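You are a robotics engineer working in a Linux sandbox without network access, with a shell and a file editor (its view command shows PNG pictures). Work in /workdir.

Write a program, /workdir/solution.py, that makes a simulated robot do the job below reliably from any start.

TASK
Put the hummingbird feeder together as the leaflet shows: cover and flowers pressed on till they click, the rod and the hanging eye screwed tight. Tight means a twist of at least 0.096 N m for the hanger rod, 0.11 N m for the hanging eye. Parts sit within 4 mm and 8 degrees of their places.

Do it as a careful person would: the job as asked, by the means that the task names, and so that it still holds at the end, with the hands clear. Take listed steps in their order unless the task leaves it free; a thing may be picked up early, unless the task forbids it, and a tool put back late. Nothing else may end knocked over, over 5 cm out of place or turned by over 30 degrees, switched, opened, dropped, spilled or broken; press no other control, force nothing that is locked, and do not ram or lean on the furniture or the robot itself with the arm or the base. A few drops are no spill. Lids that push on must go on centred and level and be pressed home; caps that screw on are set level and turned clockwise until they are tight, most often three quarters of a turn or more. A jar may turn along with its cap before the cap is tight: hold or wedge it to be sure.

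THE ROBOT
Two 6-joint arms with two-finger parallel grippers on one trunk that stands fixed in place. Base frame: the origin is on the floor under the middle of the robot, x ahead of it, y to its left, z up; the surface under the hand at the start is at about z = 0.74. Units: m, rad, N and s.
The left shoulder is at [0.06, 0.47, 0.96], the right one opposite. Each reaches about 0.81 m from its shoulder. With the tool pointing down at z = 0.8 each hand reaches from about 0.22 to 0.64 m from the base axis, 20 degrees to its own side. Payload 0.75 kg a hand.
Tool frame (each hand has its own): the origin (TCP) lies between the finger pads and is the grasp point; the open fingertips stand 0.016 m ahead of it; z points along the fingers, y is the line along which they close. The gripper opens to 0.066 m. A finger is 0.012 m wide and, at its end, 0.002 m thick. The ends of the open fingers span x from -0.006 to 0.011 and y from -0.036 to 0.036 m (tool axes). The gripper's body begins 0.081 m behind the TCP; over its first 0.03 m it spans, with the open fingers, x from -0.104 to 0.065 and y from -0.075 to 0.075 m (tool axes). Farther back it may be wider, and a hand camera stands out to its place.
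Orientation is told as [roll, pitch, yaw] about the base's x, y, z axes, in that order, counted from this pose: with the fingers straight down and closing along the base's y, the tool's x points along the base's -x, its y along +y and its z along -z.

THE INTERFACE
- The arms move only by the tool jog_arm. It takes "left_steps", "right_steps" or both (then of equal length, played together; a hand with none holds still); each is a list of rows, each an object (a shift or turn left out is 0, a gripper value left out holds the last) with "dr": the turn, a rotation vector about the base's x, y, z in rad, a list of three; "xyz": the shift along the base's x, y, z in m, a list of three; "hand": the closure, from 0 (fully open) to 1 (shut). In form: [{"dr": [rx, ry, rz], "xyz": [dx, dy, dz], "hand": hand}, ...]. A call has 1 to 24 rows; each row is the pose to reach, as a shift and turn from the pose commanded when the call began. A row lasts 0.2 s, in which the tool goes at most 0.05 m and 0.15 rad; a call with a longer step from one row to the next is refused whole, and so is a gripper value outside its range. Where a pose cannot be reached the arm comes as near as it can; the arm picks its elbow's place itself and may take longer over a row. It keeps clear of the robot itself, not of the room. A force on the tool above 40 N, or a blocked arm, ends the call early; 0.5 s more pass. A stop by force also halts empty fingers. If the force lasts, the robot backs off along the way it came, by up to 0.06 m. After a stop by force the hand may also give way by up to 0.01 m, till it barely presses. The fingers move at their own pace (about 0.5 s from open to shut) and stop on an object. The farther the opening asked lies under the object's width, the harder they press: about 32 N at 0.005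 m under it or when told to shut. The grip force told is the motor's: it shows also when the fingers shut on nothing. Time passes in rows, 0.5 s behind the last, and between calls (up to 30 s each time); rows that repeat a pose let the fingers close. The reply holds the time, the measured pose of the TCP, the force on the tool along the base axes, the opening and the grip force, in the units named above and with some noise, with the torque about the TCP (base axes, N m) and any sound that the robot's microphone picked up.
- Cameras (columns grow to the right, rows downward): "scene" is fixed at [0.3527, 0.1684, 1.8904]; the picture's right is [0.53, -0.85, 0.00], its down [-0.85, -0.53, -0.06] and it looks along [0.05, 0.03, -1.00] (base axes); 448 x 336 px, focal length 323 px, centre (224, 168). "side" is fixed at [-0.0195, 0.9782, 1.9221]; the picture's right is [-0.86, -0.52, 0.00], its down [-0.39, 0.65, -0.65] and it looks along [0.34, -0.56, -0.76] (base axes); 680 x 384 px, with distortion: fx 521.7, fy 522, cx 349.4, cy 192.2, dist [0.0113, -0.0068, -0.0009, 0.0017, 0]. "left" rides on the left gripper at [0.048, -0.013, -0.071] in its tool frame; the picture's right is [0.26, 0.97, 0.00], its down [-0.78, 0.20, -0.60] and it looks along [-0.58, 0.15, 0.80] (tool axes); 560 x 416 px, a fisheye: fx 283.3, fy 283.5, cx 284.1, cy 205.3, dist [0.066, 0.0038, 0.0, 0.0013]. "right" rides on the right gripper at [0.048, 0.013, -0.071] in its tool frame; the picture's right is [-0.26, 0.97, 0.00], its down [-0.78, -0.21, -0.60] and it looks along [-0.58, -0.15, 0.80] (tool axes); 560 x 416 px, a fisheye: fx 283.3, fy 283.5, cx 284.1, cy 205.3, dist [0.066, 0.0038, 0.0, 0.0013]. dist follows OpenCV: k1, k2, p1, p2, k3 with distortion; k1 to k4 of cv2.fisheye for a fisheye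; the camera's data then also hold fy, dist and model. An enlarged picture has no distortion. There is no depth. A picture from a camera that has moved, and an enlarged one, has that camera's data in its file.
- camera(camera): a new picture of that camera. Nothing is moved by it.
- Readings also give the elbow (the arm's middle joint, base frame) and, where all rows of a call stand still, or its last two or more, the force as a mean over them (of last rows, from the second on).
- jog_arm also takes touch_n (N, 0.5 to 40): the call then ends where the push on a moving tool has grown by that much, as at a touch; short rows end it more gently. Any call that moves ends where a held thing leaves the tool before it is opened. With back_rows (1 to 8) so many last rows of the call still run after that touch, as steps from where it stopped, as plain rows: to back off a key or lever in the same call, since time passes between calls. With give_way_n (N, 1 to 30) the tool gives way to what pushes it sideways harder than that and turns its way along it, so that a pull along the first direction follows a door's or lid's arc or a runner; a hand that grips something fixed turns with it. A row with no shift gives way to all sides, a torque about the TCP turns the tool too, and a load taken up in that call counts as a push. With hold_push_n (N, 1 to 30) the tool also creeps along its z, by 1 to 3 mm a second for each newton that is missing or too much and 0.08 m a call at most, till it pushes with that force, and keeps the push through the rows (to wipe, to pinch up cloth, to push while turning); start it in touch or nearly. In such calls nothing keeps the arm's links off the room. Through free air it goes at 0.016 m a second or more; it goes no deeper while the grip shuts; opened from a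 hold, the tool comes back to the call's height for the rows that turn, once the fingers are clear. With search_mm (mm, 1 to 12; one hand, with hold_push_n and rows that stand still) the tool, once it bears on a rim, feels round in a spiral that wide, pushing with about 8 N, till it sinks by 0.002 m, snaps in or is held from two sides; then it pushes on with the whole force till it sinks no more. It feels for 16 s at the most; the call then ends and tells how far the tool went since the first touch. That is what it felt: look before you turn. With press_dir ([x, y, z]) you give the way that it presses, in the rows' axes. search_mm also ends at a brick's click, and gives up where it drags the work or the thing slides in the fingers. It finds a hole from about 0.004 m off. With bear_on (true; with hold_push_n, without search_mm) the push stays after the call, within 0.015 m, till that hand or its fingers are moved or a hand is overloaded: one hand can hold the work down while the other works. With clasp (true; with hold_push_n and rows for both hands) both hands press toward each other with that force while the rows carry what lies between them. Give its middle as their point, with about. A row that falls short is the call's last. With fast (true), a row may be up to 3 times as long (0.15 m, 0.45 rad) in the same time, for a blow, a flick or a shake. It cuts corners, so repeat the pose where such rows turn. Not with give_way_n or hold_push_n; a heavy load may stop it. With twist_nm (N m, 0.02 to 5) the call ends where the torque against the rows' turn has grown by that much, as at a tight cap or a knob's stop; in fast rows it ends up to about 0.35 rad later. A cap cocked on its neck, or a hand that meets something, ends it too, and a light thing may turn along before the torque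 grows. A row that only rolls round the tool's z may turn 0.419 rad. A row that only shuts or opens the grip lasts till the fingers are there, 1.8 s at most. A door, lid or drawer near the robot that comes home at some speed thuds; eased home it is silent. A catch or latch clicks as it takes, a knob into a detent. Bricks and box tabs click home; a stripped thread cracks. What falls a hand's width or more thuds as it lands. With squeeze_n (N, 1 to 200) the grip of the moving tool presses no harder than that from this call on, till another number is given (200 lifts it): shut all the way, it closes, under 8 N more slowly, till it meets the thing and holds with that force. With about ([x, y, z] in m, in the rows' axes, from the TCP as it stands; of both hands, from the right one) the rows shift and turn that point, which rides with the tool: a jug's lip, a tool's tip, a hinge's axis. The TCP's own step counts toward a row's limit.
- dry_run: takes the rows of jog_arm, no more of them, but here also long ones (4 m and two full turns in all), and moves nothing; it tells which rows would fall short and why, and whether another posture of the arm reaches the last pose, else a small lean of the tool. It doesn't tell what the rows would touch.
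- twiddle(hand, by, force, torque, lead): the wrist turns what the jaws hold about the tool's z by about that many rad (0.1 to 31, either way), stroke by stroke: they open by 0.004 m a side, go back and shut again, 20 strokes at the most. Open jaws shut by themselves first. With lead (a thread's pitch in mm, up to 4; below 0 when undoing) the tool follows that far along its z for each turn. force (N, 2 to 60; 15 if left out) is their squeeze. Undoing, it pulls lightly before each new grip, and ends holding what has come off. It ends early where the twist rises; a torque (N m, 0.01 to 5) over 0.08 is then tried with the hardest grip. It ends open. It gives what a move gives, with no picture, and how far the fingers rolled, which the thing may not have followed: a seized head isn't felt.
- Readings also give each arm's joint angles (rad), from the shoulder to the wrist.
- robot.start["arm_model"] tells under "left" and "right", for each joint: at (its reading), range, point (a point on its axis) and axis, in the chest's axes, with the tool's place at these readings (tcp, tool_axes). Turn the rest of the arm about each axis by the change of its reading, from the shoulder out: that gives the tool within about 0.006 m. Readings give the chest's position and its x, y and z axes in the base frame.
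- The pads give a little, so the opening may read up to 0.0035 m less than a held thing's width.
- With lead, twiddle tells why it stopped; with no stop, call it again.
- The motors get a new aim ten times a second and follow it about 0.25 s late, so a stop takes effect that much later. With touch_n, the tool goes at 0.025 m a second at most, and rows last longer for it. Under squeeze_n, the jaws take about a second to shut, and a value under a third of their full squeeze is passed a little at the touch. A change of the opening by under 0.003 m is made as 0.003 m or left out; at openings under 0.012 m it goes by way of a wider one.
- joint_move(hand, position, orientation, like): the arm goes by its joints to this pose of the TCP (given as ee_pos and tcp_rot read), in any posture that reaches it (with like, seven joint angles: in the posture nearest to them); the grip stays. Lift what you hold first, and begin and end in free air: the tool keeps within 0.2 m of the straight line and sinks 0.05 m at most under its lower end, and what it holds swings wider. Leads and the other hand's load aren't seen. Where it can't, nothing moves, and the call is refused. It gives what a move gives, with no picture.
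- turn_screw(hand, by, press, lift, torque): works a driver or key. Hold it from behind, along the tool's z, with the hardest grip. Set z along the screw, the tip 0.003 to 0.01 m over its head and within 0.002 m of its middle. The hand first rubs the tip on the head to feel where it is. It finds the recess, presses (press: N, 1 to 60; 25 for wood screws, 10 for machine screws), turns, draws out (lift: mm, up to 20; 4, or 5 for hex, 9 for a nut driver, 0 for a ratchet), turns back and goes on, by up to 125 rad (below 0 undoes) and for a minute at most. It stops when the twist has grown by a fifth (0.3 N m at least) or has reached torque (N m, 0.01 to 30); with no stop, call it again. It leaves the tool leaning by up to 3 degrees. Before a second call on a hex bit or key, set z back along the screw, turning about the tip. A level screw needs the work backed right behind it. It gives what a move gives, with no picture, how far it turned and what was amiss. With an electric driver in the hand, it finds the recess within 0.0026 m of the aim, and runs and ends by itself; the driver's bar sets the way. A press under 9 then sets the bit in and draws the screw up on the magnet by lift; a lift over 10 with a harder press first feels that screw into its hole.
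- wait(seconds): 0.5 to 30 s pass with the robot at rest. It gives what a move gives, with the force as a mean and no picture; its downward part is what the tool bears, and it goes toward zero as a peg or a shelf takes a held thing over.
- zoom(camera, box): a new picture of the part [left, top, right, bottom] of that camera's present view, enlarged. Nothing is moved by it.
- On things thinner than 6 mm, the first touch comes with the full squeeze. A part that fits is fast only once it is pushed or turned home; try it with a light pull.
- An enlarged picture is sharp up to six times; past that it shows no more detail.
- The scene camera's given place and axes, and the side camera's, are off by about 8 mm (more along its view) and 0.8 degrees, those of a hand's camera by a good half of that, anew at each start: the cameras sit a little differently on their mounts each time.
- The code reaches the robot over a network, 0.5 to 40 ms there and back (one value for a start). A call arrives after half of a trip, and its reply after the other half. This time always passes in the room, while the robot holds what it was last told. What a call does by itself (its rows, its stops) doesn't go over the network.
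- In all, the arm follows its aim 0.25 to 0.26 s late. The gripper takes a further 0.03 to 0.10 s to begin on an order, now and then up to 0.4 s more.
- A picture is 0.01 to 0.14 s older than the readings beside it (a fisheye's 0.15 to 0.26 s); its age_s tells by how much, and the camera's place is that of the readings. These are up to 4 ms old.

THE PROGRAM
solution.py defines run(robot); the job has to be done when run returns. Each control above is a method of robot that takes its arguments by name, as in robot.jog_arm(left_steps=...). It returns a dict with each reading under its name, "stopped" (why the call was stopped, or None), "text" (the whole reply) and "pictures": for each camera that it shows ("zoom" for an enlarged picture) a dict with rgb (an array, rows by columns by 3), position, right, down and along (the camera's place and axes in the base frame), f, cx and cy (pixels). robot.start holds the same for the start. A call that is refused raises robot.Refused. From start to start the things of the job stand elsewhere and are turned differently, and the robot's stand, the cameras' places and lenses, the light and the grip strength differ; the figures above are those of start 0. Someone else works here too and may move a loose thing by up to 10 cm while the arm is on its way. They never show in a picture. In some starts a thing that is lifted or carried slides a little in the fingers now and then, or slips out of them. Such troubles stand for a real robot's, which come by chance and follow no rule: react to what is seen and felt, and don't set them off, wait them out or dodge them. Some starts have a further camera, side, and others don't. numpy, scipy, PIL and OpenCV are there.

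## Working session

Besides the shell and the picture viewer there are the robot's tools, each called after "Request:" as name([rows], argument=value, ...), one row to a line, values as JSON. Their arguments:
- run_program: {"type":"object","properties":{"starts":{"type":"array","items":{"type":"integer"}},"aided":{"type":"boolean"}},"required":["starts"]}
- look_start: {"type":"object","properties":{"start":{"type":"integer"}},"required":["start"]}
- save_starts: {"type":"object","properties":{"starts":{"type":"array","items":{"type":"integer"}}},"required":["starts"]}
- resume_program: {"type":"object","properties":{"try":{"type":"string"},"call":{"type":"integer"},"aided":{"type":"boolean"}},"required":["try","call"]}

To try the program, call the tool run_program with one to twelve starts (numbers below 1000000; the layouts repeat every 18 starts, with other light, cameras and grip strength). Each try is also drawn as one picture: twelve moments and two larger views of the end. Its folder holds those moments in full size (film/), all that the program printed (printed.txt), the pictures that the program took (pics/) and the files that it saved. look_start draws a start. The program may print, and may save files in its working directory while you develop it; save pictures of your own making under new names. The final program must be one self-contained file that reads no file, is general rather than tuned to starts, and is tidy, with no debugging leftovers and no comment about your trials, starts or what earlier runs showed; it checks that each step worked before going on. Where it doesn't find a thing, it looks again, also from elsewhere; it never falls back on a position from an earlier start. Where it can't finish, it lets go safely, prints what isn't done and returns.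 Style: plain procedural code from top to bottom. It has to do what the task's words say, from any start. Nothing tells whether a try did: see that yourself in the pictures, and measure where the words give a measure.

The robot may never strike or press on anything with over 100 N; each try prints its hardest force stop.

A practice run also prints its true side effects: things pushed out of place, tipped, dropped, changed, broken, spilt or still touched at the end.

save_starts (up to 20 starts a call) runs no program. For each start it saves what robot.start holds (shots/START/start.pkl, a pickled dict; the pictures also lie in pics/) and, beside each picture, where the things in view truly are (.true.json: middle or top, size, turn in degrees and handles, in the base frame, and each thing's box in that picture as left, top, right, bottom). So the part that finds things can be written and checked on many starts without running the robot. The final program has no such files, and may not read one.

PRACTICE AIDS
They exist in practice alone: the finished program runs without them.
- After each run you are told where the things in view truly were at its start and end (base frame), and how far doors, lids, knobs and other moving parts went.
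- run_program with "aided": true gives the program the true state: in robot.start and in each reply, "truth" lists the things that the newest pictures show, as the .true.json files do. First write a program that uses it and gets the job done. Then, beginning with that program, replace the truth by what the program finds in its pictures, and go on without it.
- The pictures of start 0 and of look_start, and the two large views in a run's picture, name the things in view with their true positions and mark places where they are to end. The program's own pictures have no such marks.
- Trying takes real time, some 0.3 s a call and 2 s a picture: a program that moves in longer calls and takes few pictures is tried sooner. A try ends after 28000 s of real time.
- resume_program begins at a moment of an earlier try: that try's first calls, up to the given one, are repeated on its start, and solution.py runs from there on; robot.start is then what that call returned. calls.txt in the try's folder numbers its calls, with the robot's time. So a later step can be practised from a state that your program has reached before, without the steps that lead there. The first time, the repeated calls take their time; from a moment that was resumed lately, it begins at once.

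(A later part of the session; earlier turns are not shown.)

View /workdir/runs/002_start0/pics/001_zoom.png

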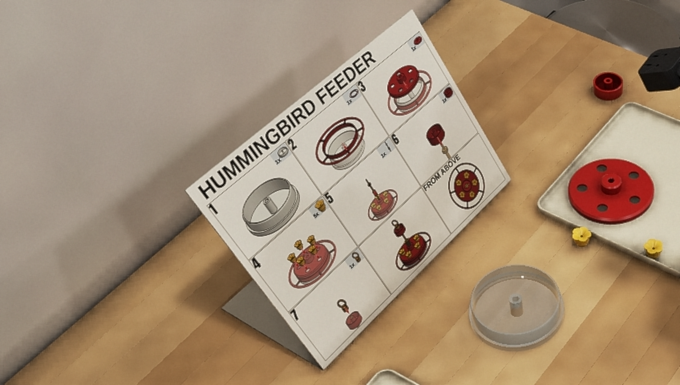

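View /workdir/runs/002_start0/pics/003_zoom.png

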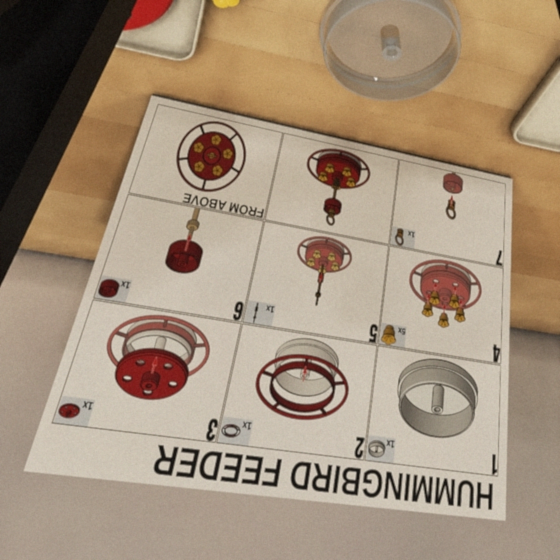

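View /workdir/runs/002_start0/film.png

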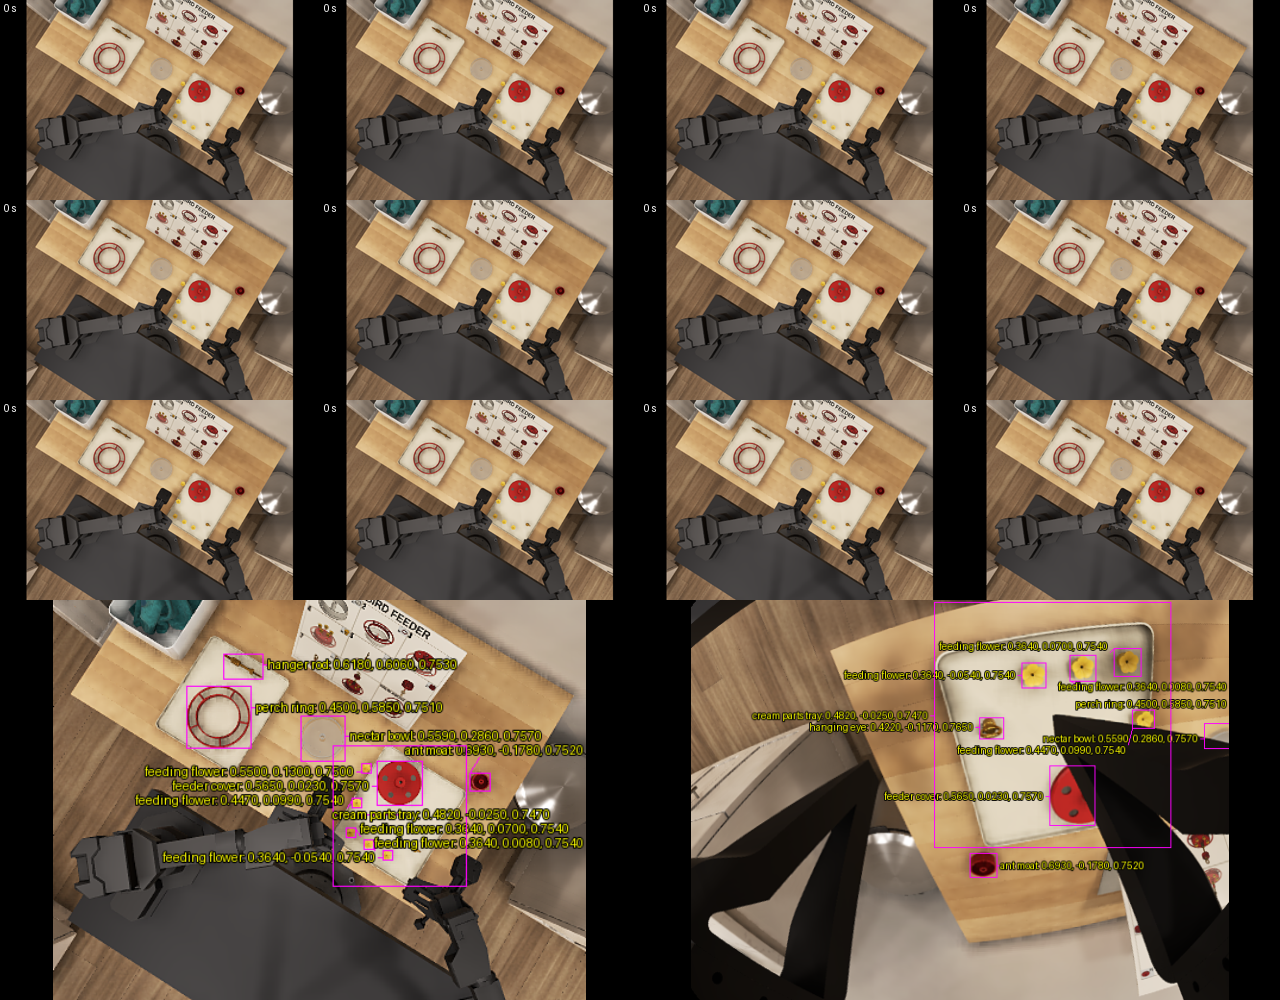

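View /workdir/runs/002_start0/pics/007_zoom.png

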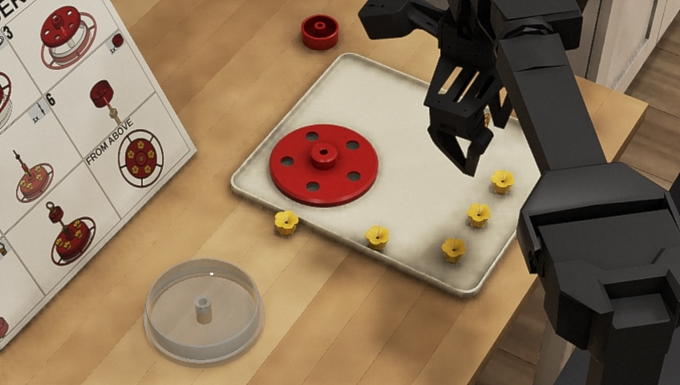

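View /workdir/runs/002_start0/pics/006_zoom.png

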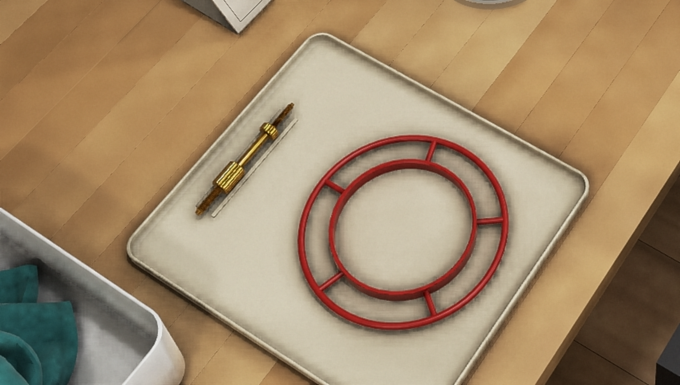

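```bash
cd /workdir; cat > look1.py <<'E'
import pickle, json, numpy as np
from PIL import Image
ims=[]
for s in range(18):
    d=pickle.load(open(f'shots/{s}/start.pkl','rb'))
    th={}
    import glob
    allt=[]
    for f in glob.glob(f'shots/{s}/pics/*.true.json'):
        for t in json.load(open(f))['things']:
            key=(t['name'],tuple(t['centre']))
            if key not in th: th[key]=t
    print('START',s,list(d['pictures']),d['left_ee_pos'],d['right_ee_pos'],d['chest position'], d['pictures']['scene']['position'],d['pictures']['scene']['f'], d['pictures']['scene']['rgb'].shape, d['arm_model']['left']['point'][1],d['arm_model']['right']['point'][1])
    for k,t in sorted(th.items()):
        print('   ',t['name'],t['centre'],t['size'],t['yaw'],t['tilt'],t['foot_top_z'])
    ims.append(d['pictures']['scene']['rgb'])
for j in range(2):
    W=Image.new('RGB',(448*3,336*3))
    for i in range(9):
        W.paste(Image.fromarray(ims[j*9+i]).resize((448,336)),(448*(i%3),336*(i//3)))
    W.save(f'pics/scenes{j}.png')
E
python3 look1.py
```

```text
START 0 ['scene', 'right', 'left', 'side'] [0.3098, 0.1711, 1.0564] [0.3291, -0.1315, 1.0184] [0.0001, 0.0, 0.96] [0.3527 0.1684 1.8904] 323.3 (336, 448, 3) [0.06, 0.47, 0.0] [0.06, -0.47, 0.0]
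    ant moat [0.693, -0.178, 0.752] [0.05, 0.05, 0.024] 27.0 0 [0.74, 0.764]
    cream parts tray [0.482, -0.025, 0.747] [0.28, 0.33, 0.014] -90.0 0 [0.74, 0.754]
    feeder cover [0.565, 0.023, 0.757] [0.132, 0.132, 0.027] -94.0 0 [0.744, 0.771]
    feeding flower [0.364, -0.054, 0.754] [0.027, 0.027, 0.021] -90.0 0 [0.744, 0.765]
    feeding flower [0.364, 0.008, 0.754] [0.027, 0.027, 0.021] -90.0 0 [0.744, 0.765]
    feeding flower [0.364, 0.07, 0.754] [0.027, 0.027, 0.021] -90.0 0 [0.744, 0.765]
    feeding flower [0.447, 0.099, 0.754] [0.027, 0.027, 0.021] -168.0 0 [0.744, 0.765]
    feeding flower [0.55, 0.13, 0.75] [0.027, 0.027, 0.021] 11.0 0 [0.74, 0.761]
    hanger rod [0.618, 0.606, 0.753] [0.018, 0.018, 0.135] -180.0 90 [0.743, 0.763]
    hanging eye [0.422, -0.117, 0.765] [0.032, 0.018, 0.042] -90.0 0 [0.744, 0.786]
    nectar bowl [0.559, 0.286, 0.757] [0.132, 0.132, 0.034] -135.0 0 [0.74, 0.774]
    perch ring [0.45, 0.585, 0.751] [0.187, 0.188, 0.014] -90.0 0 [0.744, 0.758]
START 1 ['scene', 'right', 'left', 'side'] [0.2668, 0.1137, 1.0722] [0.3205, -0.1498, 1.0267] [0.0001, -0.0, 0.9601] [0.133  0.2074 2.1483] 461.6 (336, 448, 3) [0.06, 0.47, 0.0] [0.06, -0.47, 0.0]
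    ant moat [0.659, -0.164, 0.756] [0.05, 0.05, 0.024] -174.0 0 [0.744, 0.768]
    cream parts tray [0.519, -0.09, 0.747] [0.28, 0.33, 0.014] -87.0 0 [0.74, 0.754]
    feeder cover [0.591, -0.023, 0.757] [0.132, 0.132, 0.027] 106.0 0 [0.744, 0.771]
    feeding flower [0.396, -0.001, 0.754] [0.027, 0.027, 0.021] -87.0 0 [0.744, 0.765]
    feeding flower [0.399, -0.063, 0.754] [0.027, 0.027, 0.021] -87.0 0 [0.744, 0.765]
    feeding flower [0.402, -0.125, 0.754] [0.027, 0.027, 0.021] -87.0 0 [0.744, 0.765]
    feeding flower [0.462, 0.095, 0.75] [0.027, 0.027, 0.021] 177.0 0 [0.74, 0.761]
    feeding flower [0.479, -0.075, 0.754] [0.027, 0.027, 0.021] 130.0 0 [0.744, 0.765]
    hanger rod [0.661, 0.51, 0.753] [0.018, 0.018, 0.135] -177.0 90 [0.743, 0.763]
    hanging eye [0.463, -0.185, 0.765] [0.032, 0.018, 0.042] -87.0 0 [0.744, 0.786]
    nectar bowl [0.545, 0.22, 0.757] [0.132, 0.132, 0.034] -108.0 0 [0.74, 0.774]
    perch ring [0.493, 0.482, 0.751] [0.187, 0.188, 0.014] -87.0 0 [0.744, 0.758]
START 2 ['scene', 'right', 'left', 'side'] [0.2774, 0.0845, 1.0527] [0.3487, -0.2306, 1.0523] [-0.0001, 0.0, 0.9601] [0.1424 0.0859 1.8309] 406.7 (336, 448, 3) [0.06, 0.47, 0.0] [0.06, -0.47, 0.0]
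    ant moat [0.572, -0.296, 0.752] [0.05, 0.05, 0.024] -68.0 0 [0.74, 0.764]
    cream parts tray [0.482, -0.125, 0.747] [0.28, 0.33, 0.014] -90.0 0 [0.74, 0.754]
    feeder cover [0.537, -0.099, 0.757] [0.132, 0.132, 0.027] 88.0 0 [0.744, 0.771]
    feeding flower [0.364, -0.154, 0.754] [0.027, 0.027, 0.021] -90.0 0 [0.744, 0.765]
    feeding flower [0.364, -0.092, 0.754] [0.027, 0.027, 0.021] -90.0 0 [0.744, 0.765]
    feeding flower [0.364, -0.03, 0.754] [0.027, 0.027, 0.021] -90.0 0 [0.744, 0.765]
    feeding flower [0.487, 0.038, 0.75] [0.027, 0.027, 0.021] 134.0 0 [0.74, 0.761]
    feeding flower [0.638, 0.03, 0.75] [0.027, 0.027, 0.021] -70.0 0 [0.74, 0.761]
    hanger rod [0.606, 0.488, 0.753] [0.018, 0.018, 0.135] 179.0 90 [0.743, 0.763]
    hanging eye [0.422, -0.217, 0.765] [0.032, 0.018, 0.042] -90.0 0 [0.744, 0.786]
    nectar bowl [0.563, 0.173, 0.757] [0.132, 0.132, 0.034] 16.0 0 [0.74, 0.774]
    perch ring [0.437, 0.47, 0.751] [0.187, 0.188, 0.014] -91.0 0 [0.744, 0.758]
START 3 ['scene', 'right', 'left', 'side'] [0.3672, 0.2002, 0.996] [0.3392, -0.1026, 1.0242] [0.0, -0.0001, 0.96] [0.1002 0.3902 1.7815] 379.0 (336, 448, 3) [0.06, 0.47, 0.0] [0.06, -0.47, 0.0]
    ant moat [0.588, -0.133, 0.756] [0.05, 0.05, 0.024] 172.0 0 [0.744, 0.768]
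    cream parts tray [0.471, 0.534, 0.747] [0.28, 0.33, 0.014] -85.0 0 [0.74, 0.754]
    cream parts tray [0.477, -0.076, 0.747] [0.28, 0.33, 0.014] -82.0 0 [0.74, 0.754]
    feeder cover [0.548, 0.003, 0.757] [0.132, 0.132, 0.027] -43.0 0 [0.744, 0.771]
    feeding flower [0.347, 0.002, 0.754] [0.027, 0.027, 0.021] -82.0 0 [0.744, 0.765]
    feeding flower [0.355, -0.059, 0.754] [0.027, 0.027, 0.021] -82.0 0 [0.744, 0.765]
    feeding flower [0.363, -0.121, 0.754] [0.027, 0.027, 0.021] -82.0 0 [0.744, 0.765]
    feeding flower [0.404, 0.039, 0.754] [0.027, 0.027, 0.021] -38.0 0 [0.744, 0.765]
    feeding flower [0.407, -0.02, 0.754] [0.027, 0.027, 0.021] 30.0 0 [0.744, 0.765]
    hanger rod [0.598, 0.554, 0.753] [0.018, 0.018, 0.135] -175.0 90 [0.743, 0.763]
    hanging eye [0.429, -0.175, 0.765] [0.032, 0.018, 0.042] -82.0 0 [0.744, 0.786]
    nectar bowl [0.455, 0.247, 0.757] [0.132, 0.132, 0.034] -6.0 0 [0.74, 0.774]
    perch ring [0.432, 0.519, 0.751] [0.187, 0.188, 0.014] -85.0 0 [0.744, 0.758]
START 4 ['scene', 'right', 'left', 'side'] [0.3676, 0.1991, 1.0244] [0.3394, -0.1007, 1.0291] [-0.0, -0.0001, 0.9599] [0.1941 0.2793 1.8213] 388.2 (336, 448, 3) [0.06, 0.47, 0.0] [0.06, -0.47, 0.0]
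    ant moat [0.592, -0.116, 0.756] [0.05, 0.05, 0.024] 17.0 0 [0.744, 0.768]
    cream parts tray [0.463, -0.052, 0.747] [0.28, 0.33, 0.014] -87.0 0 [0.74, 0.754]
    feeder cover [0.538, 0.022, 0.757] [0.132, 0.132, 0.027] 134.0 0 [0.744, 0.771]
    feeding flower [0.34, 0.036, 0.754] [0.027, 0.027, 0.021] -87.0 0 [0.744, 0.765]
    feeding flower [0.343, -0.026, 0.754] [0.027, 0.027, 0.021] -87.0 0 [0.744, 0.765]
    feeding flower [0.347, -0.088, 0.754] [0.027, 0.027, 0.021] -87.0 0 [0.744, 0.765]
    feeding flower [0.395, 0.131, 0.75] [0.027, 0.027, 0.021] 94.0 0 [0.74, 0.761]
    feeding flower [0.403, 0.046, 0.754] [0.027, 0.027, 0.021] 49.0 0 [0.744, 0.765]
    hanger rod [0.631, 0.559, 0.753] [0.018, 0.018, 0.135] -179.0 90 [0.743, 0.763]
    hanging eye [0.409, -0.147, 0.765] [0.032, 0.018, 0.042] -87.0 0 [0.744, 0.786]
    nectar bowl [0.495, 0.288, 0.757] [0.132, 0.132, 0.034] 81.0 0 [0.74, 0.774]
    perch ring [0.462, 0.536, 0.751] [0.187, 0.188, 0.014] -89.0 0 [0.744, 0.758]
START 5 ['scene', 'right', 'left', 'side'] [0.3489, 0.0603, 0.9984] [0.349, -0.2296, 0.9976] [0.0, -0.0, 0.96] [0.1638 0.2129 1.7961] 397.7 (336, 448, 3) [0.06, 0.47, 0.0] [0.06, -0.47, 0.0]
    ant moat [0.573, -0.273, 0.756] [0.05, 0.05, 0.024] 77.0 0 [0.744, 0.768]
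    cream parts tray [0.484, -0.198, 0.747] [0.28, 0.33, 0.014] -90.0 0 [0.74, 0.754]
    feeder cover [0.554, -0.158, 0.757] [0.132, 0.132, 0.027] -90.0 0 [0.744, 0.771]
    feeding flower [0.365, -0.104, 0.754] [0.027, 0.027, 0.021] -90.0 0 [0.744, 0.765]
    feeding flower [0.366, -0.228, 0.754] [0.027, 0.027, 0.021] -90.0 0 [0.744, 0.765]
    feeding flower [0.366, -0.166, 0.754] [0.027, 0.027, 0.021] -90.0 0 [0.744, 0.765]
    feeding flower [0.392, -0.023, 0.75] [0.027, 0.027, 0.021] -85.0 0 [0.74, 0.761]
    feeding flower [0.427, -0.121, 0.754] [0.027, 0.027, 0.021] -70.0 0 [0.744, 0.765]
    hanger rod [0.621, 0.421, 0.753] [0.018, 0.018, 0.135] 179.0 90 [0.743, 0.763]
    hanging eye [0.424, -0.291, 0.765] [0.032, 0.018, 0.042] -90.0 0 [0.744, 0.786]
    nectar bowl [0.498, 0.11, 0.757] [0.132, 0.132, 0.034] -9.0 0 [0.74, 0.774]
    perch ring [0.452, 0.404, 0.751] [0.187, 0.188, 0.014] -91.0 0 [0.744, 0.758]
START 6 ['scene', 'right', 'left', 'side'] [0.3508, 0.6856, 0.9706] [0.3729, -0.1887, 1.0114] [0.0002, 0.0001, 0.96] [0.3184 0.3573 1.8654] 368.7 (336, 448, 3) [0.06, 0.47, 0.0] [0.06, -0.47, 0.0]
    ant moat [0.637, -0.236, 0.756] [0.05, 0.05, 0.024] -46.0 0 [0.744, 0.768]
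    cream parts tray [0.525, 0.42, 0.747] [0.28, 0.33, 0.014] -97.0 0 [0.74, 0.754]
    cream parts tray [0.534, -0.133, 0.747] [0.28, 0.33, 0.014] -85.0 0 [0.74, 0.754]
    feeder cover [0.593, -0.106, 0.757] [0.132, 0.132, 0.027] 109.0 0 [0.744, 0.771]
    feeding flower [0.407, -0.05, 0.754] [0.027, 0.027, 0.021] -85.0 0 [0.744, 0.765]
    feeding flower [0.413, -0.112, 0.754] [0.027, 0.027, 0.021] -85.0 0 [0.744, 0.765]
    feeding flower [0.419, -0.173, 0.754] [0.027, 0.027, 0.021] -85.0 0 [0.744, 0.765]
    feeding flower [0.533, 0.026, 0.75] [0.027, 0.027, 0.021] 64.0 0 [0.74, 0.761]
    feeding flower [0.61, 0.056, 0.75] [0.027, 0.027, 0.021] 160.0 0 [0.74, 0.761]
    hanger rod [0.654, 0.414, 0.753] [0.018, 0.018, 0.135] 173.0 90 [0.743, 0.763]
    hanging eye [0.483, -0.231, 0.765] [0.032, 0.018, 0.042] -85.0 0 [0.744, 0.786]
    nectar bowl [0.492, 0.148, 0.757] [0.132, 0.132, 0.034] -17.0 0 [0.74, 0.774]
    perch ring [0.484, 0.414, 0.751] [0.187, 0.188, 0.014] -97.0 0 [0.744, 0.758]
    small white wash tub [0.707, 0.785, 0.782] [0.22, 0.26, 0.085] -90.0 0 [0.74, 0.825]Traceback (most recent call last):
  File "/workdir/look1.py", line 15, in <module>
    print('   ',t['name'],t['centre'],t['size'],t['yaw'],t['tilt'],t['foot_top_z'])
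                                      ~^^^^^^^^
KeyError: 'size'
```

View /workdir/pics/scenes0.png

```text
The path /workdir/pics/scenes0.png does not exist. Please provide a valid path.
```

View /workdir/pics/scenes1.png

```text
The path /workdir/pics/scenes1.png does not exist. Please provide a valid path.
```

```bash
cd /workdir; cat > look1.py <<'E'
import pickle, json, numpy as np, glob
from PIL import Image
ims=[]
for s in range(18):
    d=pickle.load(open(f'shots/{s}/start.pkl','rb'))
    th={}
    for f in glob.glob(f'shots/{s}/pics/*.true.json'):
        for t in json.load(open(f))['things']:
            key=(t['name'],tuple(t.get('centre',[])))
            if key not in th: th[key]=t
    if s>5:
      print('START',s,list(d['pictures'])[3:],d['left_ee_pos'],d['right_ee_pos'], d['pictures']['scene']['position'],d['pictures']['scene']['f'])
      print('   ', '; '.join(f"{t['name'].split()[-1]} {t['centre']} {t['yaw']:.0f}" + (f" TILT{t['tilt']}" if t['tilt'] else '') if 'size' in t else str(t) for k,t in sorted(th.items())))
    ims.append(d['pictures']['scene']['rgb'])
for j in range(2):
    W=Image.new('RGB',(448*3,336*3))
    for i in range(9):
        W.paste(Image.fromarray(ims[j*9+i]).resize((448,336)),(448*(i%3),336*(i//3)))
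    W.save(f'pics/scenes{j}.png')
E
python3 look1.py
```

```text
START 6 ['side'] [0.3508, 0.6856, 0.9706] [0.3729, -0.1887, 1.0114] [0.3184 0.3573 1.8654] 368.7
    moat [0.637, -0.236, 0.756] -46; tray [0.525, 0.42, 0.747] -97; tray [0.534, -0.133, 0.747] -85; cover [0.593, -0.106, 0.757] 109; flower [0.407, -0.05, 0.754] -85; flower [0.413, -0.112, 0.754] -85; flower [0.419, -0.173, 0.754] -85; flower [0.533, 0.026, 0.75] 64; flower [0.61, 0.056, 0.75] 160; rod [0.654, 0.414, 0.753] 173 TILT90; eye [0.483, -0.231, 0.765] -85; bowl [0.492, 0.148, 0.757] -17; ring [0.484, 0.414, 0.751] -97; tub [0.707, 0.785, 0.782] -90; {'name': 'teal t-shirt', 'centre': [0.706, 0.799, 0.777], 'corners': [[0.753, 0.686, 0.757], [0.816, 0.78, 0.747], [0.631, 0.89, 0.76], [0.6, 0.847, 0.745]], 'top_z': 0.859, 'own_corners': [[0.623, 0.79, 0.746], [0.693, 0.804, 0.745], [0.752, 0.702, 0.745], [0.647, 0.874, 0.745]], 'lies_open': 0.2, 'neck': [0.794, 0.774, 0.746], 'box': [81, 304, 159, 391]}
START 7 ['side'] [0.3331, 0.1197, 1.0303] [0.3212, -0.1481, 1.0287] [-0.0327  0.1452  2.0995] 461.6
    moat [0.548, -0.207, 0.756] -96; tray [0.49, -0.133, 0.747] -86; cover [0.555, -0.071, 0.757] -23; flower [0.367, -0.045, 0.754] -86; flower [0.371, -0.107, 0.754] -86; flower [0.374, -0.169, 0.754] -86; flower [0.401, 0.02, 0.75] 8; flower [0.417, -0.158, 0.754] 6; rod [0.616, 0.477, 0.753] 172 TILT90; eye [0.436, -0.228, 0.765] -86; bowl [0.527, 0.176, 0.757] 28; ring [0.447, 0.478, 0.751] -98
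START 8 ['side'] [0.3898, 0.151, 0.9819] [0.3367, -0.1086, 1.0474] [0.3522 0.1608 1.8604] 391.4
    moat [0.635, -0.188, 0.756] 136; tray [0.541, -0.091, 0.747] -93; cover [0.613, -0.055, 0.757] -93; flower [0.422, -0.113, 0.754] -93; flower [0.425, -0.051, 0.754] -93; flower [0.428, 0.011, 0.754] -93; flower [0.478, -0.107, 0.754] 60; flower [0.575, 0.096, 0.75] -114; rod [0.66, 0.566, 0.753] -174 TILT90; eye [0.476, -0.179, 0.765] -93; bowl [0.598, 0.234, 0.757] -148; ring [0.494, 0.528, 0.751] -84
START 9 ['side'] [0.262, 0.1255, 1.0753] [0.3303, -0.1285, 1.035] [0.2026 0.1914 1.8627] 409.2
    moat [0.538, -0.246, 0.752] 16; tray [0.482, -0.075, 0.747] -90; cover [0.569, -0.017, 0.757] -95; flower [0.364, -0.104, 0.754] -90; flower [0.364, -0.042, 0.754] -90; flower [0.364, 0.02, 0.754] -90; flower [0.435, -0.017, 0.754] 143; flower [0.507, 0.109, 0.75] -22; rod [0.594, 0.561, 0.753] -177 TILT90; eye [0.422, -0.167, 0.765] -90; bowl [0.528, 0.239, 0.757] 134; ring [0.426, 0.532, 0.751] -87
START 10 ['side'] [0.3403, 0.0984, 0.9968] [0.3743, -0.1859, 1.0071] [0.2148 0.2115 1.8179] 393.5
    moat [0.668, -0.224, 0.756] -7; tray [0.53, -0.15, 0.747] -82; cover [0.593, -0.1, 0.757] -82; flower [0.4, -0.072, 0.754] -82; flower [0.408, -0.134, 0.754] -82; flower [0.417, -0.195, 0.754] -82; flower [0.448, 0.038, 0.75] 118; flower [0.452, -0.073, 0.754] -113; rod [0.65, 0.489, 0.753] -176 TILT90; eye [0.483, -0.249, 0.765] -82; bowl [0.538, 0.151, 0.757] -97; ring [0.483, 0.457, 0.751] -86
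START 11 ['side'] [0.2766, 0.0883, 1.0534] [0.3547, -0.2212, 1.067] [0.2434 0.2221 1.8286] 400.5
    moat [0.601, -0.245, 0.756] -92; tray [0.534, -0.151, 0.747] -92; cover [0.601, -0.086, 0.757] 109; flower [0.415, -0.176, 0.754] -92; flower [0.417, -0.114, 0.754] -92; flower [0.419, -0.052, 0.754] -92; flower [0.478, -0.147, 0.754] -92; flower [0.502, 0.029, 0.75] 100; rod [0.672, 0.482, 0.753] 179 TILT90; eye [0.471, -0.241, 0.765] -92; bowl [0.506, 0.201, 0.757] 59; ring [0.503, 0.465, 0.751] -91
START 12 ['side'] [0.3372, 0.1083, 1.0409] [0.4455, -0.3093, 1.007] [ 0.2578 -0.1801  1.7607] 301.5
    moat [0.619, -0.279, 0.756] 166; tray [0.524, -0.189, 0.747] -89; cover [0.593, -0.148, 0.757] -89; flower [0.404, -0.097, 0.754] -89; flower [0.405, -0.159, 0.754] -89; flower [0.406, -0.221, 0.754] -89; flower [0.452, -0.01, 0.75] -44; flower [0.565, -0.015, 0.75] -103; rod [0.645, 0.419, 0.753] 179 TILT90; eye [0.465, -0.282, 0.765] -89; bowl [0.529, 0.118, 0.757] -18; ring [0.476, 0.403, 0.751] -92
START 13 ['side'] [0.3298, 0.1277, 1.0026] [0.2672, -0.1132, 1.0834] [0.2856 0.0283 1.8   ] 332.1
    moat [0.594, -0.154, 0.756] 74; tray [0.532, -0.075, 0.747] -90; cover [0.602, -0.035, 0.757] -90; flower [0.414, -0.104, 0.754] -90; flower [0.414, -0.042, 0.754] -90; flower [0.414, 0.02, 0.754] -90; flower [0.476, -0.073, 0.754] -90; flower [0.494, 0.016, 0.754] 106; rod [0.681, 0.5, 0.753] 179 TILT90; eye [0.472, -0.167, 0.765] -90; bowl [0.576, 0.229, 0.757] -44; ring [0.512, 0.482, 0.751] -91
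START 14 ['side'] [0.3405, 0.0974, 0.9876] [0.3111, -0.1693, 1.0513] [0.2116 0.1181 1.8242] 379.0
    moat [0.618, -0.196, 0.756] 170; tray [0.487, -0.141, 0.747] -86; cover [0.566, -0.075, 0.757] 104; flower [0.363, -0.054, 0.754] -86; flower [0.367, -0.116, 0.754] -86; flower [0.371, -0.178, 0.754] -86; flower [0.403, 0.056, 0.75] 169; flower [0.438, -0.016, 0.755] -123 TILT8; rod [0.613, 0.503, 0.753] 179 TILT90; eye [0.432, -0.237, 0.765] -86; bowl [0.441, 0.226, 0.757] 152; ring [0.443, 0.487, 0.751] -91
START 15 ['side'] [0.2743, 0.095, 1.0679] [0.3574, -0.2156, 0.978] [0.2473 0.1339 1.8348] 405.6
    moat [0.612, -0.231, 0.756] 82; tray [0.516, -0.141, 0.747] -92; cover [0.597, -0.073, 0.757] 5; flower [0.396, -0.165, 0.754] -92; flower [0.399, -0.103, 0.754] -92; flower [0.402, -0.041, 0.754] -92; flower [0.491, -0.078, 0.754] 69; flower [0.598, 0.047, 0.75] 172; rod [0.661, 0.494, 0.753] -180 TILT90; eye [0.452, -0.231, 0.765] -92; bowl [0.62, 0.181, 0.757] -87; ring [0.492, 0.474, 0.751] -90
START 16 ['side'] [0.3629, 0.2083, 1.0304] [0.3329, -0.1209, 1.0108] [0.3065 0.3217 1.8341] 339.8
    moat [0.651, -0.197, 0.756] -90; tray [0.537, -0.091, 0.747] -90; cover [0.589, -0.075, 0.757] -13; flower [0.419, -0.12, 0.754] -90; flower [0.419, -0.058, 0.754] -90; flower [0.419, 0.004, 0.754] -90; flower [0.467, 0.087, 0.75] -167; flower [0.637, 0.08, 0.75] -38; rod [0.652, 0.555, 0.753] 179 TILT90; eye [0.476, -0.183, 0.765] -90; bowl [0.522, 0.303, 0.757] -76; ring [0.483, 0.536, 0.751] -91
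START 17 ['side'] [0.3245, 0.1416, 1.0513] [0.3345, -0.1157, 1.017] [0.5268 0.1779 2.224 ] 461.6
    moat [0.567, -0.242, 0.752] -128; tray [0.433, -0.058, 0.747] -94; cover [0.506, -0.023, 0.757] -94; flower [0.313, -0.078, 0.754] -94; flower [0.318, -0.016, 0.754] -94; flower [0.323, 0.046, 0.754] -94; flower [0.376, 0.063, 0.754] -158; flower [0.378, -0.052, 0.754] -94; rod [0.533, 0.575, 0.753] 180 TILT90; eye [0.366, -0.145, 0.765] -94; bowl [0.526, 0.245, 0.757] -141; ring [0.364, 0.554, 0.751] -90
```

View /workdir/pics/scenes0.png

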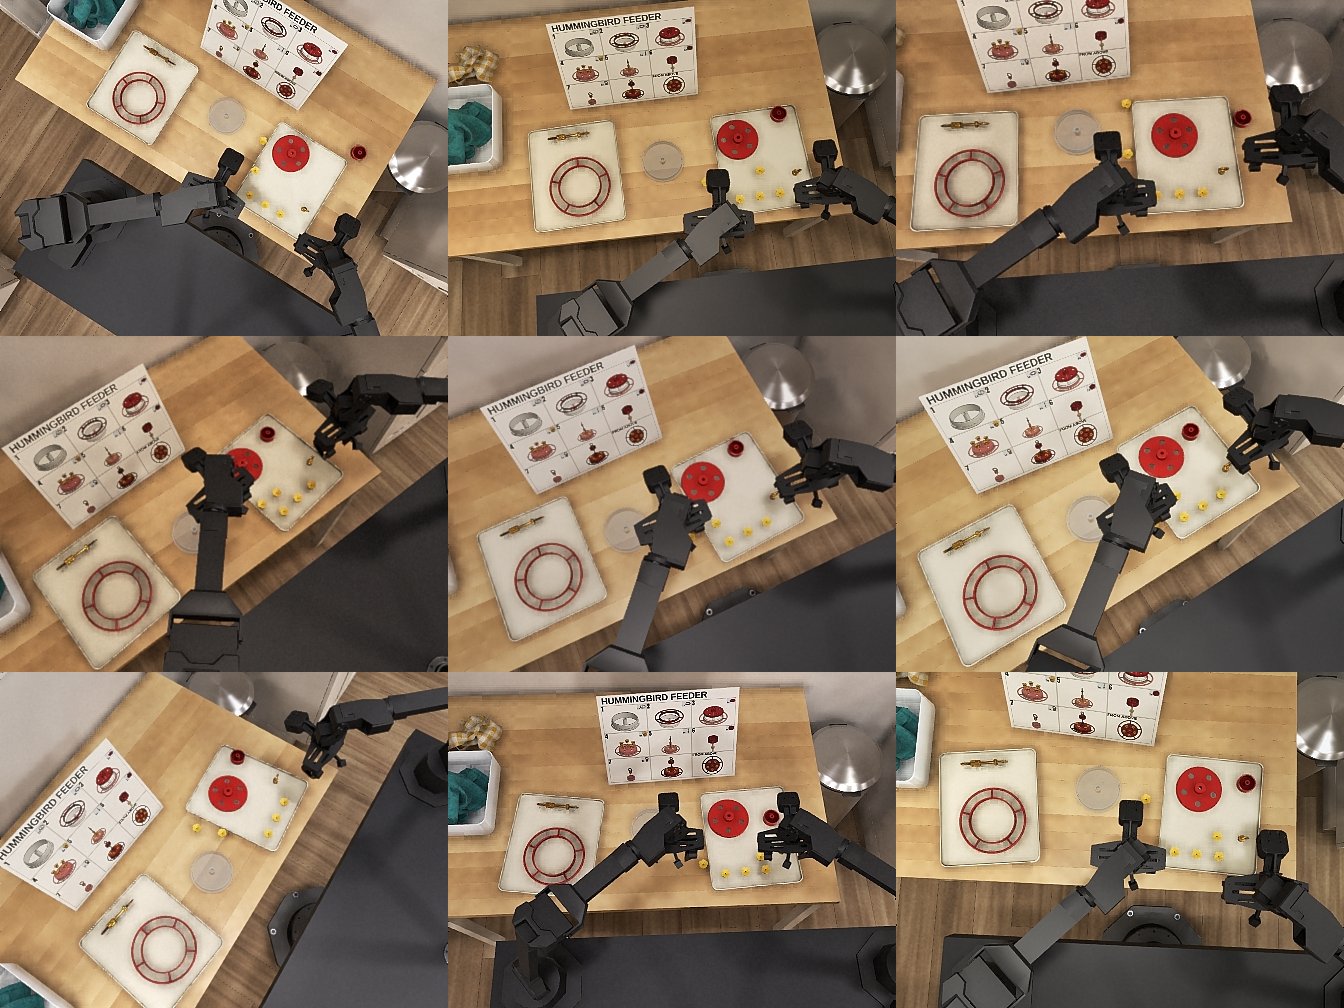

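View /workdir/pics/scenes1.png

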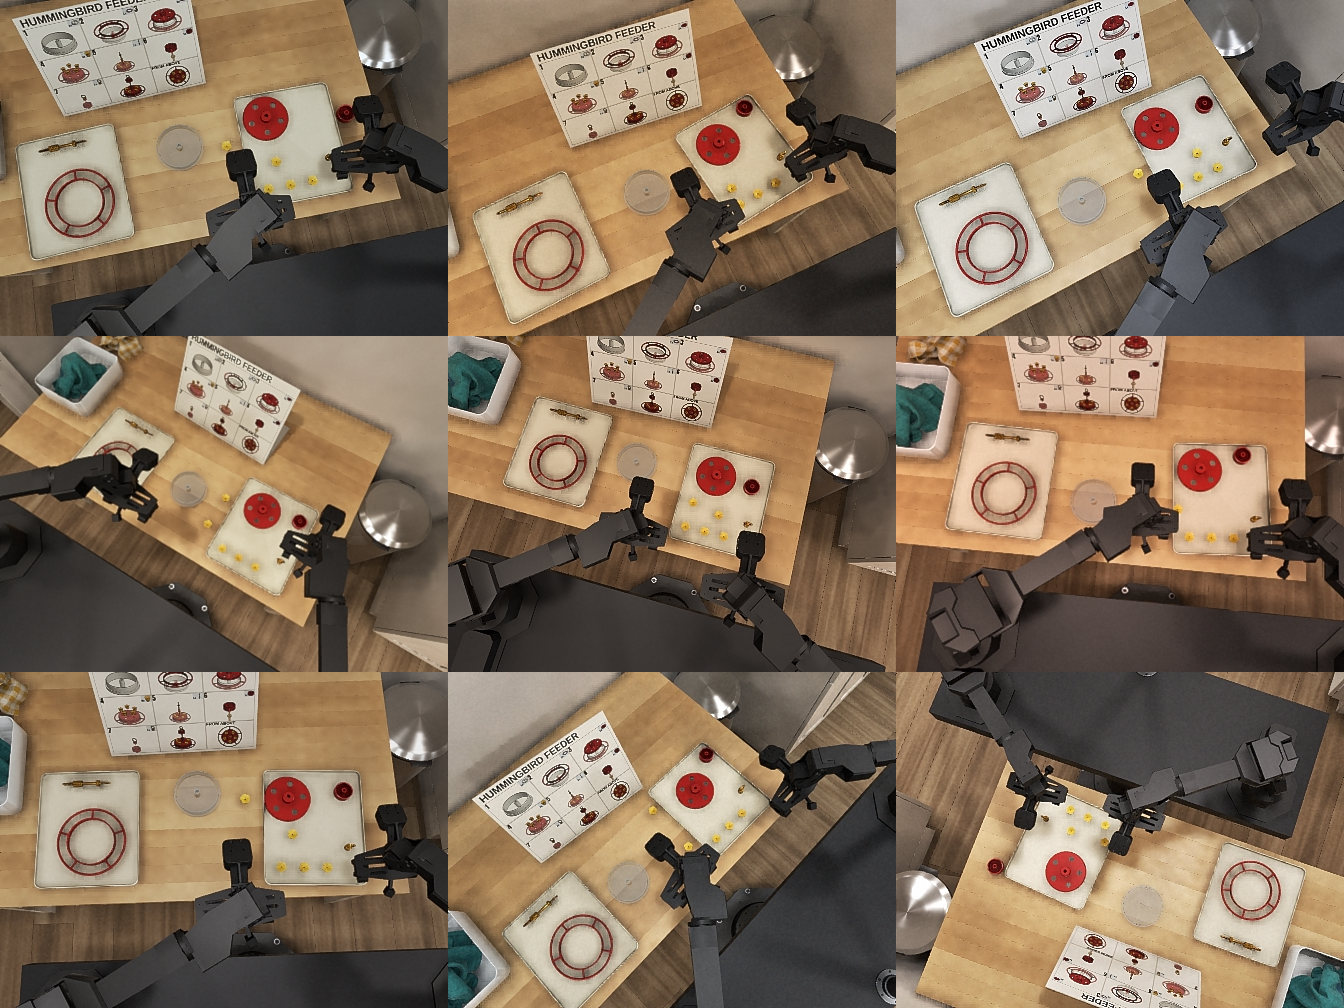

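```bash
cd /workdir; cat > solution.py <<'E'
import numpy as np, time
from PIL import Image
def run(robot):
    r=robot.jog_arm(left_steps=[dict(xyz=[0.015*i,0.012*i,-0.005*i]) for i in range(1,13)])
    print(r['text']); print(list(r), list(r['pictures']))
    r=robot.camera(camera='left')
    print(r['text']); print(list(r), list(r['pictures']))
    for y in (110,200,290):
      for x in (110,200,290):
        r=robot.zoom(camera='left',box=[x,y,x+110,y+110])
E
```

```text
(no output)
```

Request:
run_program(starts=[0], aided=true)

```text
start 0: the program ran to its end; ended at 4 s after 11 calls; force stops 0; side effects: none; picture: runs/003_start0/film.png
truly, at the start (base frame, m): nectar bowl middle [0.559, 0.286, 0.757], turned -135.0 degrees; perch ring middle [0.45, 0.585, 0.751], turned -90.0 degrees; ant moat middle [0.693, -0.178, 0.752], turned 27.0 degrees; feeder cover middle [0.565, 0.023, 0.757], turned -94.0 degrees; feeding flower middle [0.364, 0.07, 0.754], turned -90.0 degrees; feeding flower middle [0.364, 0.008, 0.754], turned -90.0 degrees; feeding flower middle [0.364, -0.054, 0.754], turned -90.0 degrees; feeding flower middle [0.447, 0.099, 0.754], turned -168.0 degrees; feeding flower middle [0.55, 0.13, 0.75], turned 11.0 degrees; hanger rod middle [0.618, 0.606, 0.753], turned -180.0 degrees; hanging eye middle [0.422, -0.117, 0.765], turned -90.0 degrees; cream parts tray middle [0.482, -0.025, 0.747], turned -90.0 degrees
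truly, at the end (base frame, m): nectar bowl middle [0.559, 0.286, 0.757], turned -135.0 degrees; perch ring middle [0.45, 0.585, 0.751], turned -90.0 degrees; ant moat middle [0.693, -0.178, 0.752], turned 27.0 degrees; feeder cover middle [0.565, 0.023, 0.757], turned -94.0 degrees; feeding flower middle [0.364, 0.07, 0.754], turned -90.0 degrees; feeding flower middle [0.364, 0.008, 0.754], turned -90.0 degrees; feeding flower middle [0.364, -0.054, 0.754], turned -90.0 degrees; feeding flower middle [0.447, 0.099, 0.754], turned -168.0 degrees; feeding flower middle [0.55, 0.13, 0.75], turned 11.0 degrees; hanger rod middle [0.618, 0.606, 0.753], turned -180.0 degrees; hanging eye middle [0.422, -0.117, 0.765], turned -90.0 degrees; cream parts tray middle [0.482, -0.025, 0.747], turned -90.0 degrees; hummingbird feeder leaflet middle [0.814, 0.287, 0.873], turned -92.0 degrees; cream parts tray middle [0.49, 0.596, 0.747], turned -90.0 degrees
t: 3.0
left_ee_pos: [0.486, 0.3153, 0.9982]
left_tcp_rot: [0.002, 0.016, -0.002]
left_force: [-8.9, 3.4, -3.1]
left_moment: [0.06, 0.04, 0.0]
left_finger_gap: 0.0659
left_gripper_force: 0.0
left_joint angles: [0.347, 0.344, 0.0, 1.309, 0.003, 1.504, 0.344]
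left_elbow: [0.208, 0.417, 1.2219]
right_ee_pos: [0.3292, -0.1315, 1.0184]
right_tcp_rot: [-0.012, 0.009, 0.0]
right_force: [-0.5, 0.3, -0.7]
right_moment: [0.09, -0.14, 0.0]
right_finger_gap: 0.0659
right_gripper_force: 0.1
right_joint angles: [0.899, 0.264, 0.0, 1.36, 0.0, 1.532, 0.899]
right_elbow: [0.145, -0.364, 1.2341]
left joints allow a turn about the tool's z of: [3.316, -2.618]
chest position: [0.0001, 0.0, 0.96]
chest axes: [[1.0, 0.0, 0.0], [0.0, 1.0, 0.0], [0.0, 0.0, 1.0]]
['stopped', 'text', 't', 'left_ee_pos', 'left_tcp_rot', 'left_force', 'left_moment', 'left_finger_gap', 'left_gripper_force', 'left_joint angles', 'left_elbow', 'right_ee_pos', 'right_tcp_rot', 'right_force', 'right_moment', 'right_finger_gap', 'right_gripper_force', 'right_joint angles', 'right_elbow', "left joints allow a turn about the tool's z of", 'chest position', 'chest axes', 'truth', 'pictures'] []
taken
['stopped', 'text', 'taken', 'truth', 'pictures'] ['left']
```

```bash
cd /workdir; cat > mont.py <<'E'
import sys
from PIL import Image, ImageDraw
def mont(files,out,cols=3,w=480):
    ims=[Image.open(f).convert('RGB') for f in files]
    h=max(int(w*i.size[1]/i.size[0]) for i in ims)
    rows=(len(ims)+cols-1)//cols
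    W=Image.new('RGB',(w*cols,h*rows))
    for k,(i,f) in enumerate(zip(ims,files)):
        j=i.resize((w,int(w*i.size[1]/i.size[0])),Image.LANCZOS)
        ImageDraw.Draw(j).text((3,3),f.split('/')[-1],fill=(0,255,0))
        W.paste(j,(w*(k%cols),h*(k//cols)))
    W.save(out)
if __name__=='__main__':
    mont(sys.argv[3:],'/workdir/pics/m.png',int(sys.argv[1]),int(sys.argv[2]))
E
ls runs/003_start0/pics/*.png; python3 mont.py 3 420 runs/003_start0/pics/*zoom.png
```

```text
runs/003_start0/pics/000_left.png
runs/003_start0/pics/000_right.png
runs/003_start0/pics/000_scene.png
runs/003_start0/pics/000_side.png
runs/003_start0/pics/002_left.png
runs/003_start0/pics/003_zoom.png
runs/003_start0/pics/004_zoom.png
runs/003_start0/pics/005_zoom.png
runs/003_start0/pics/006_zoom.png
runs/003_start0/pics/007_zoom.png
runs/003_start0/pics/008_zoom.png
runs/003_start0/pics/009_zoom.png
runs/003_start0/pics/010_zoom.png
runs/003_start0/pics/011_zoom.png
```

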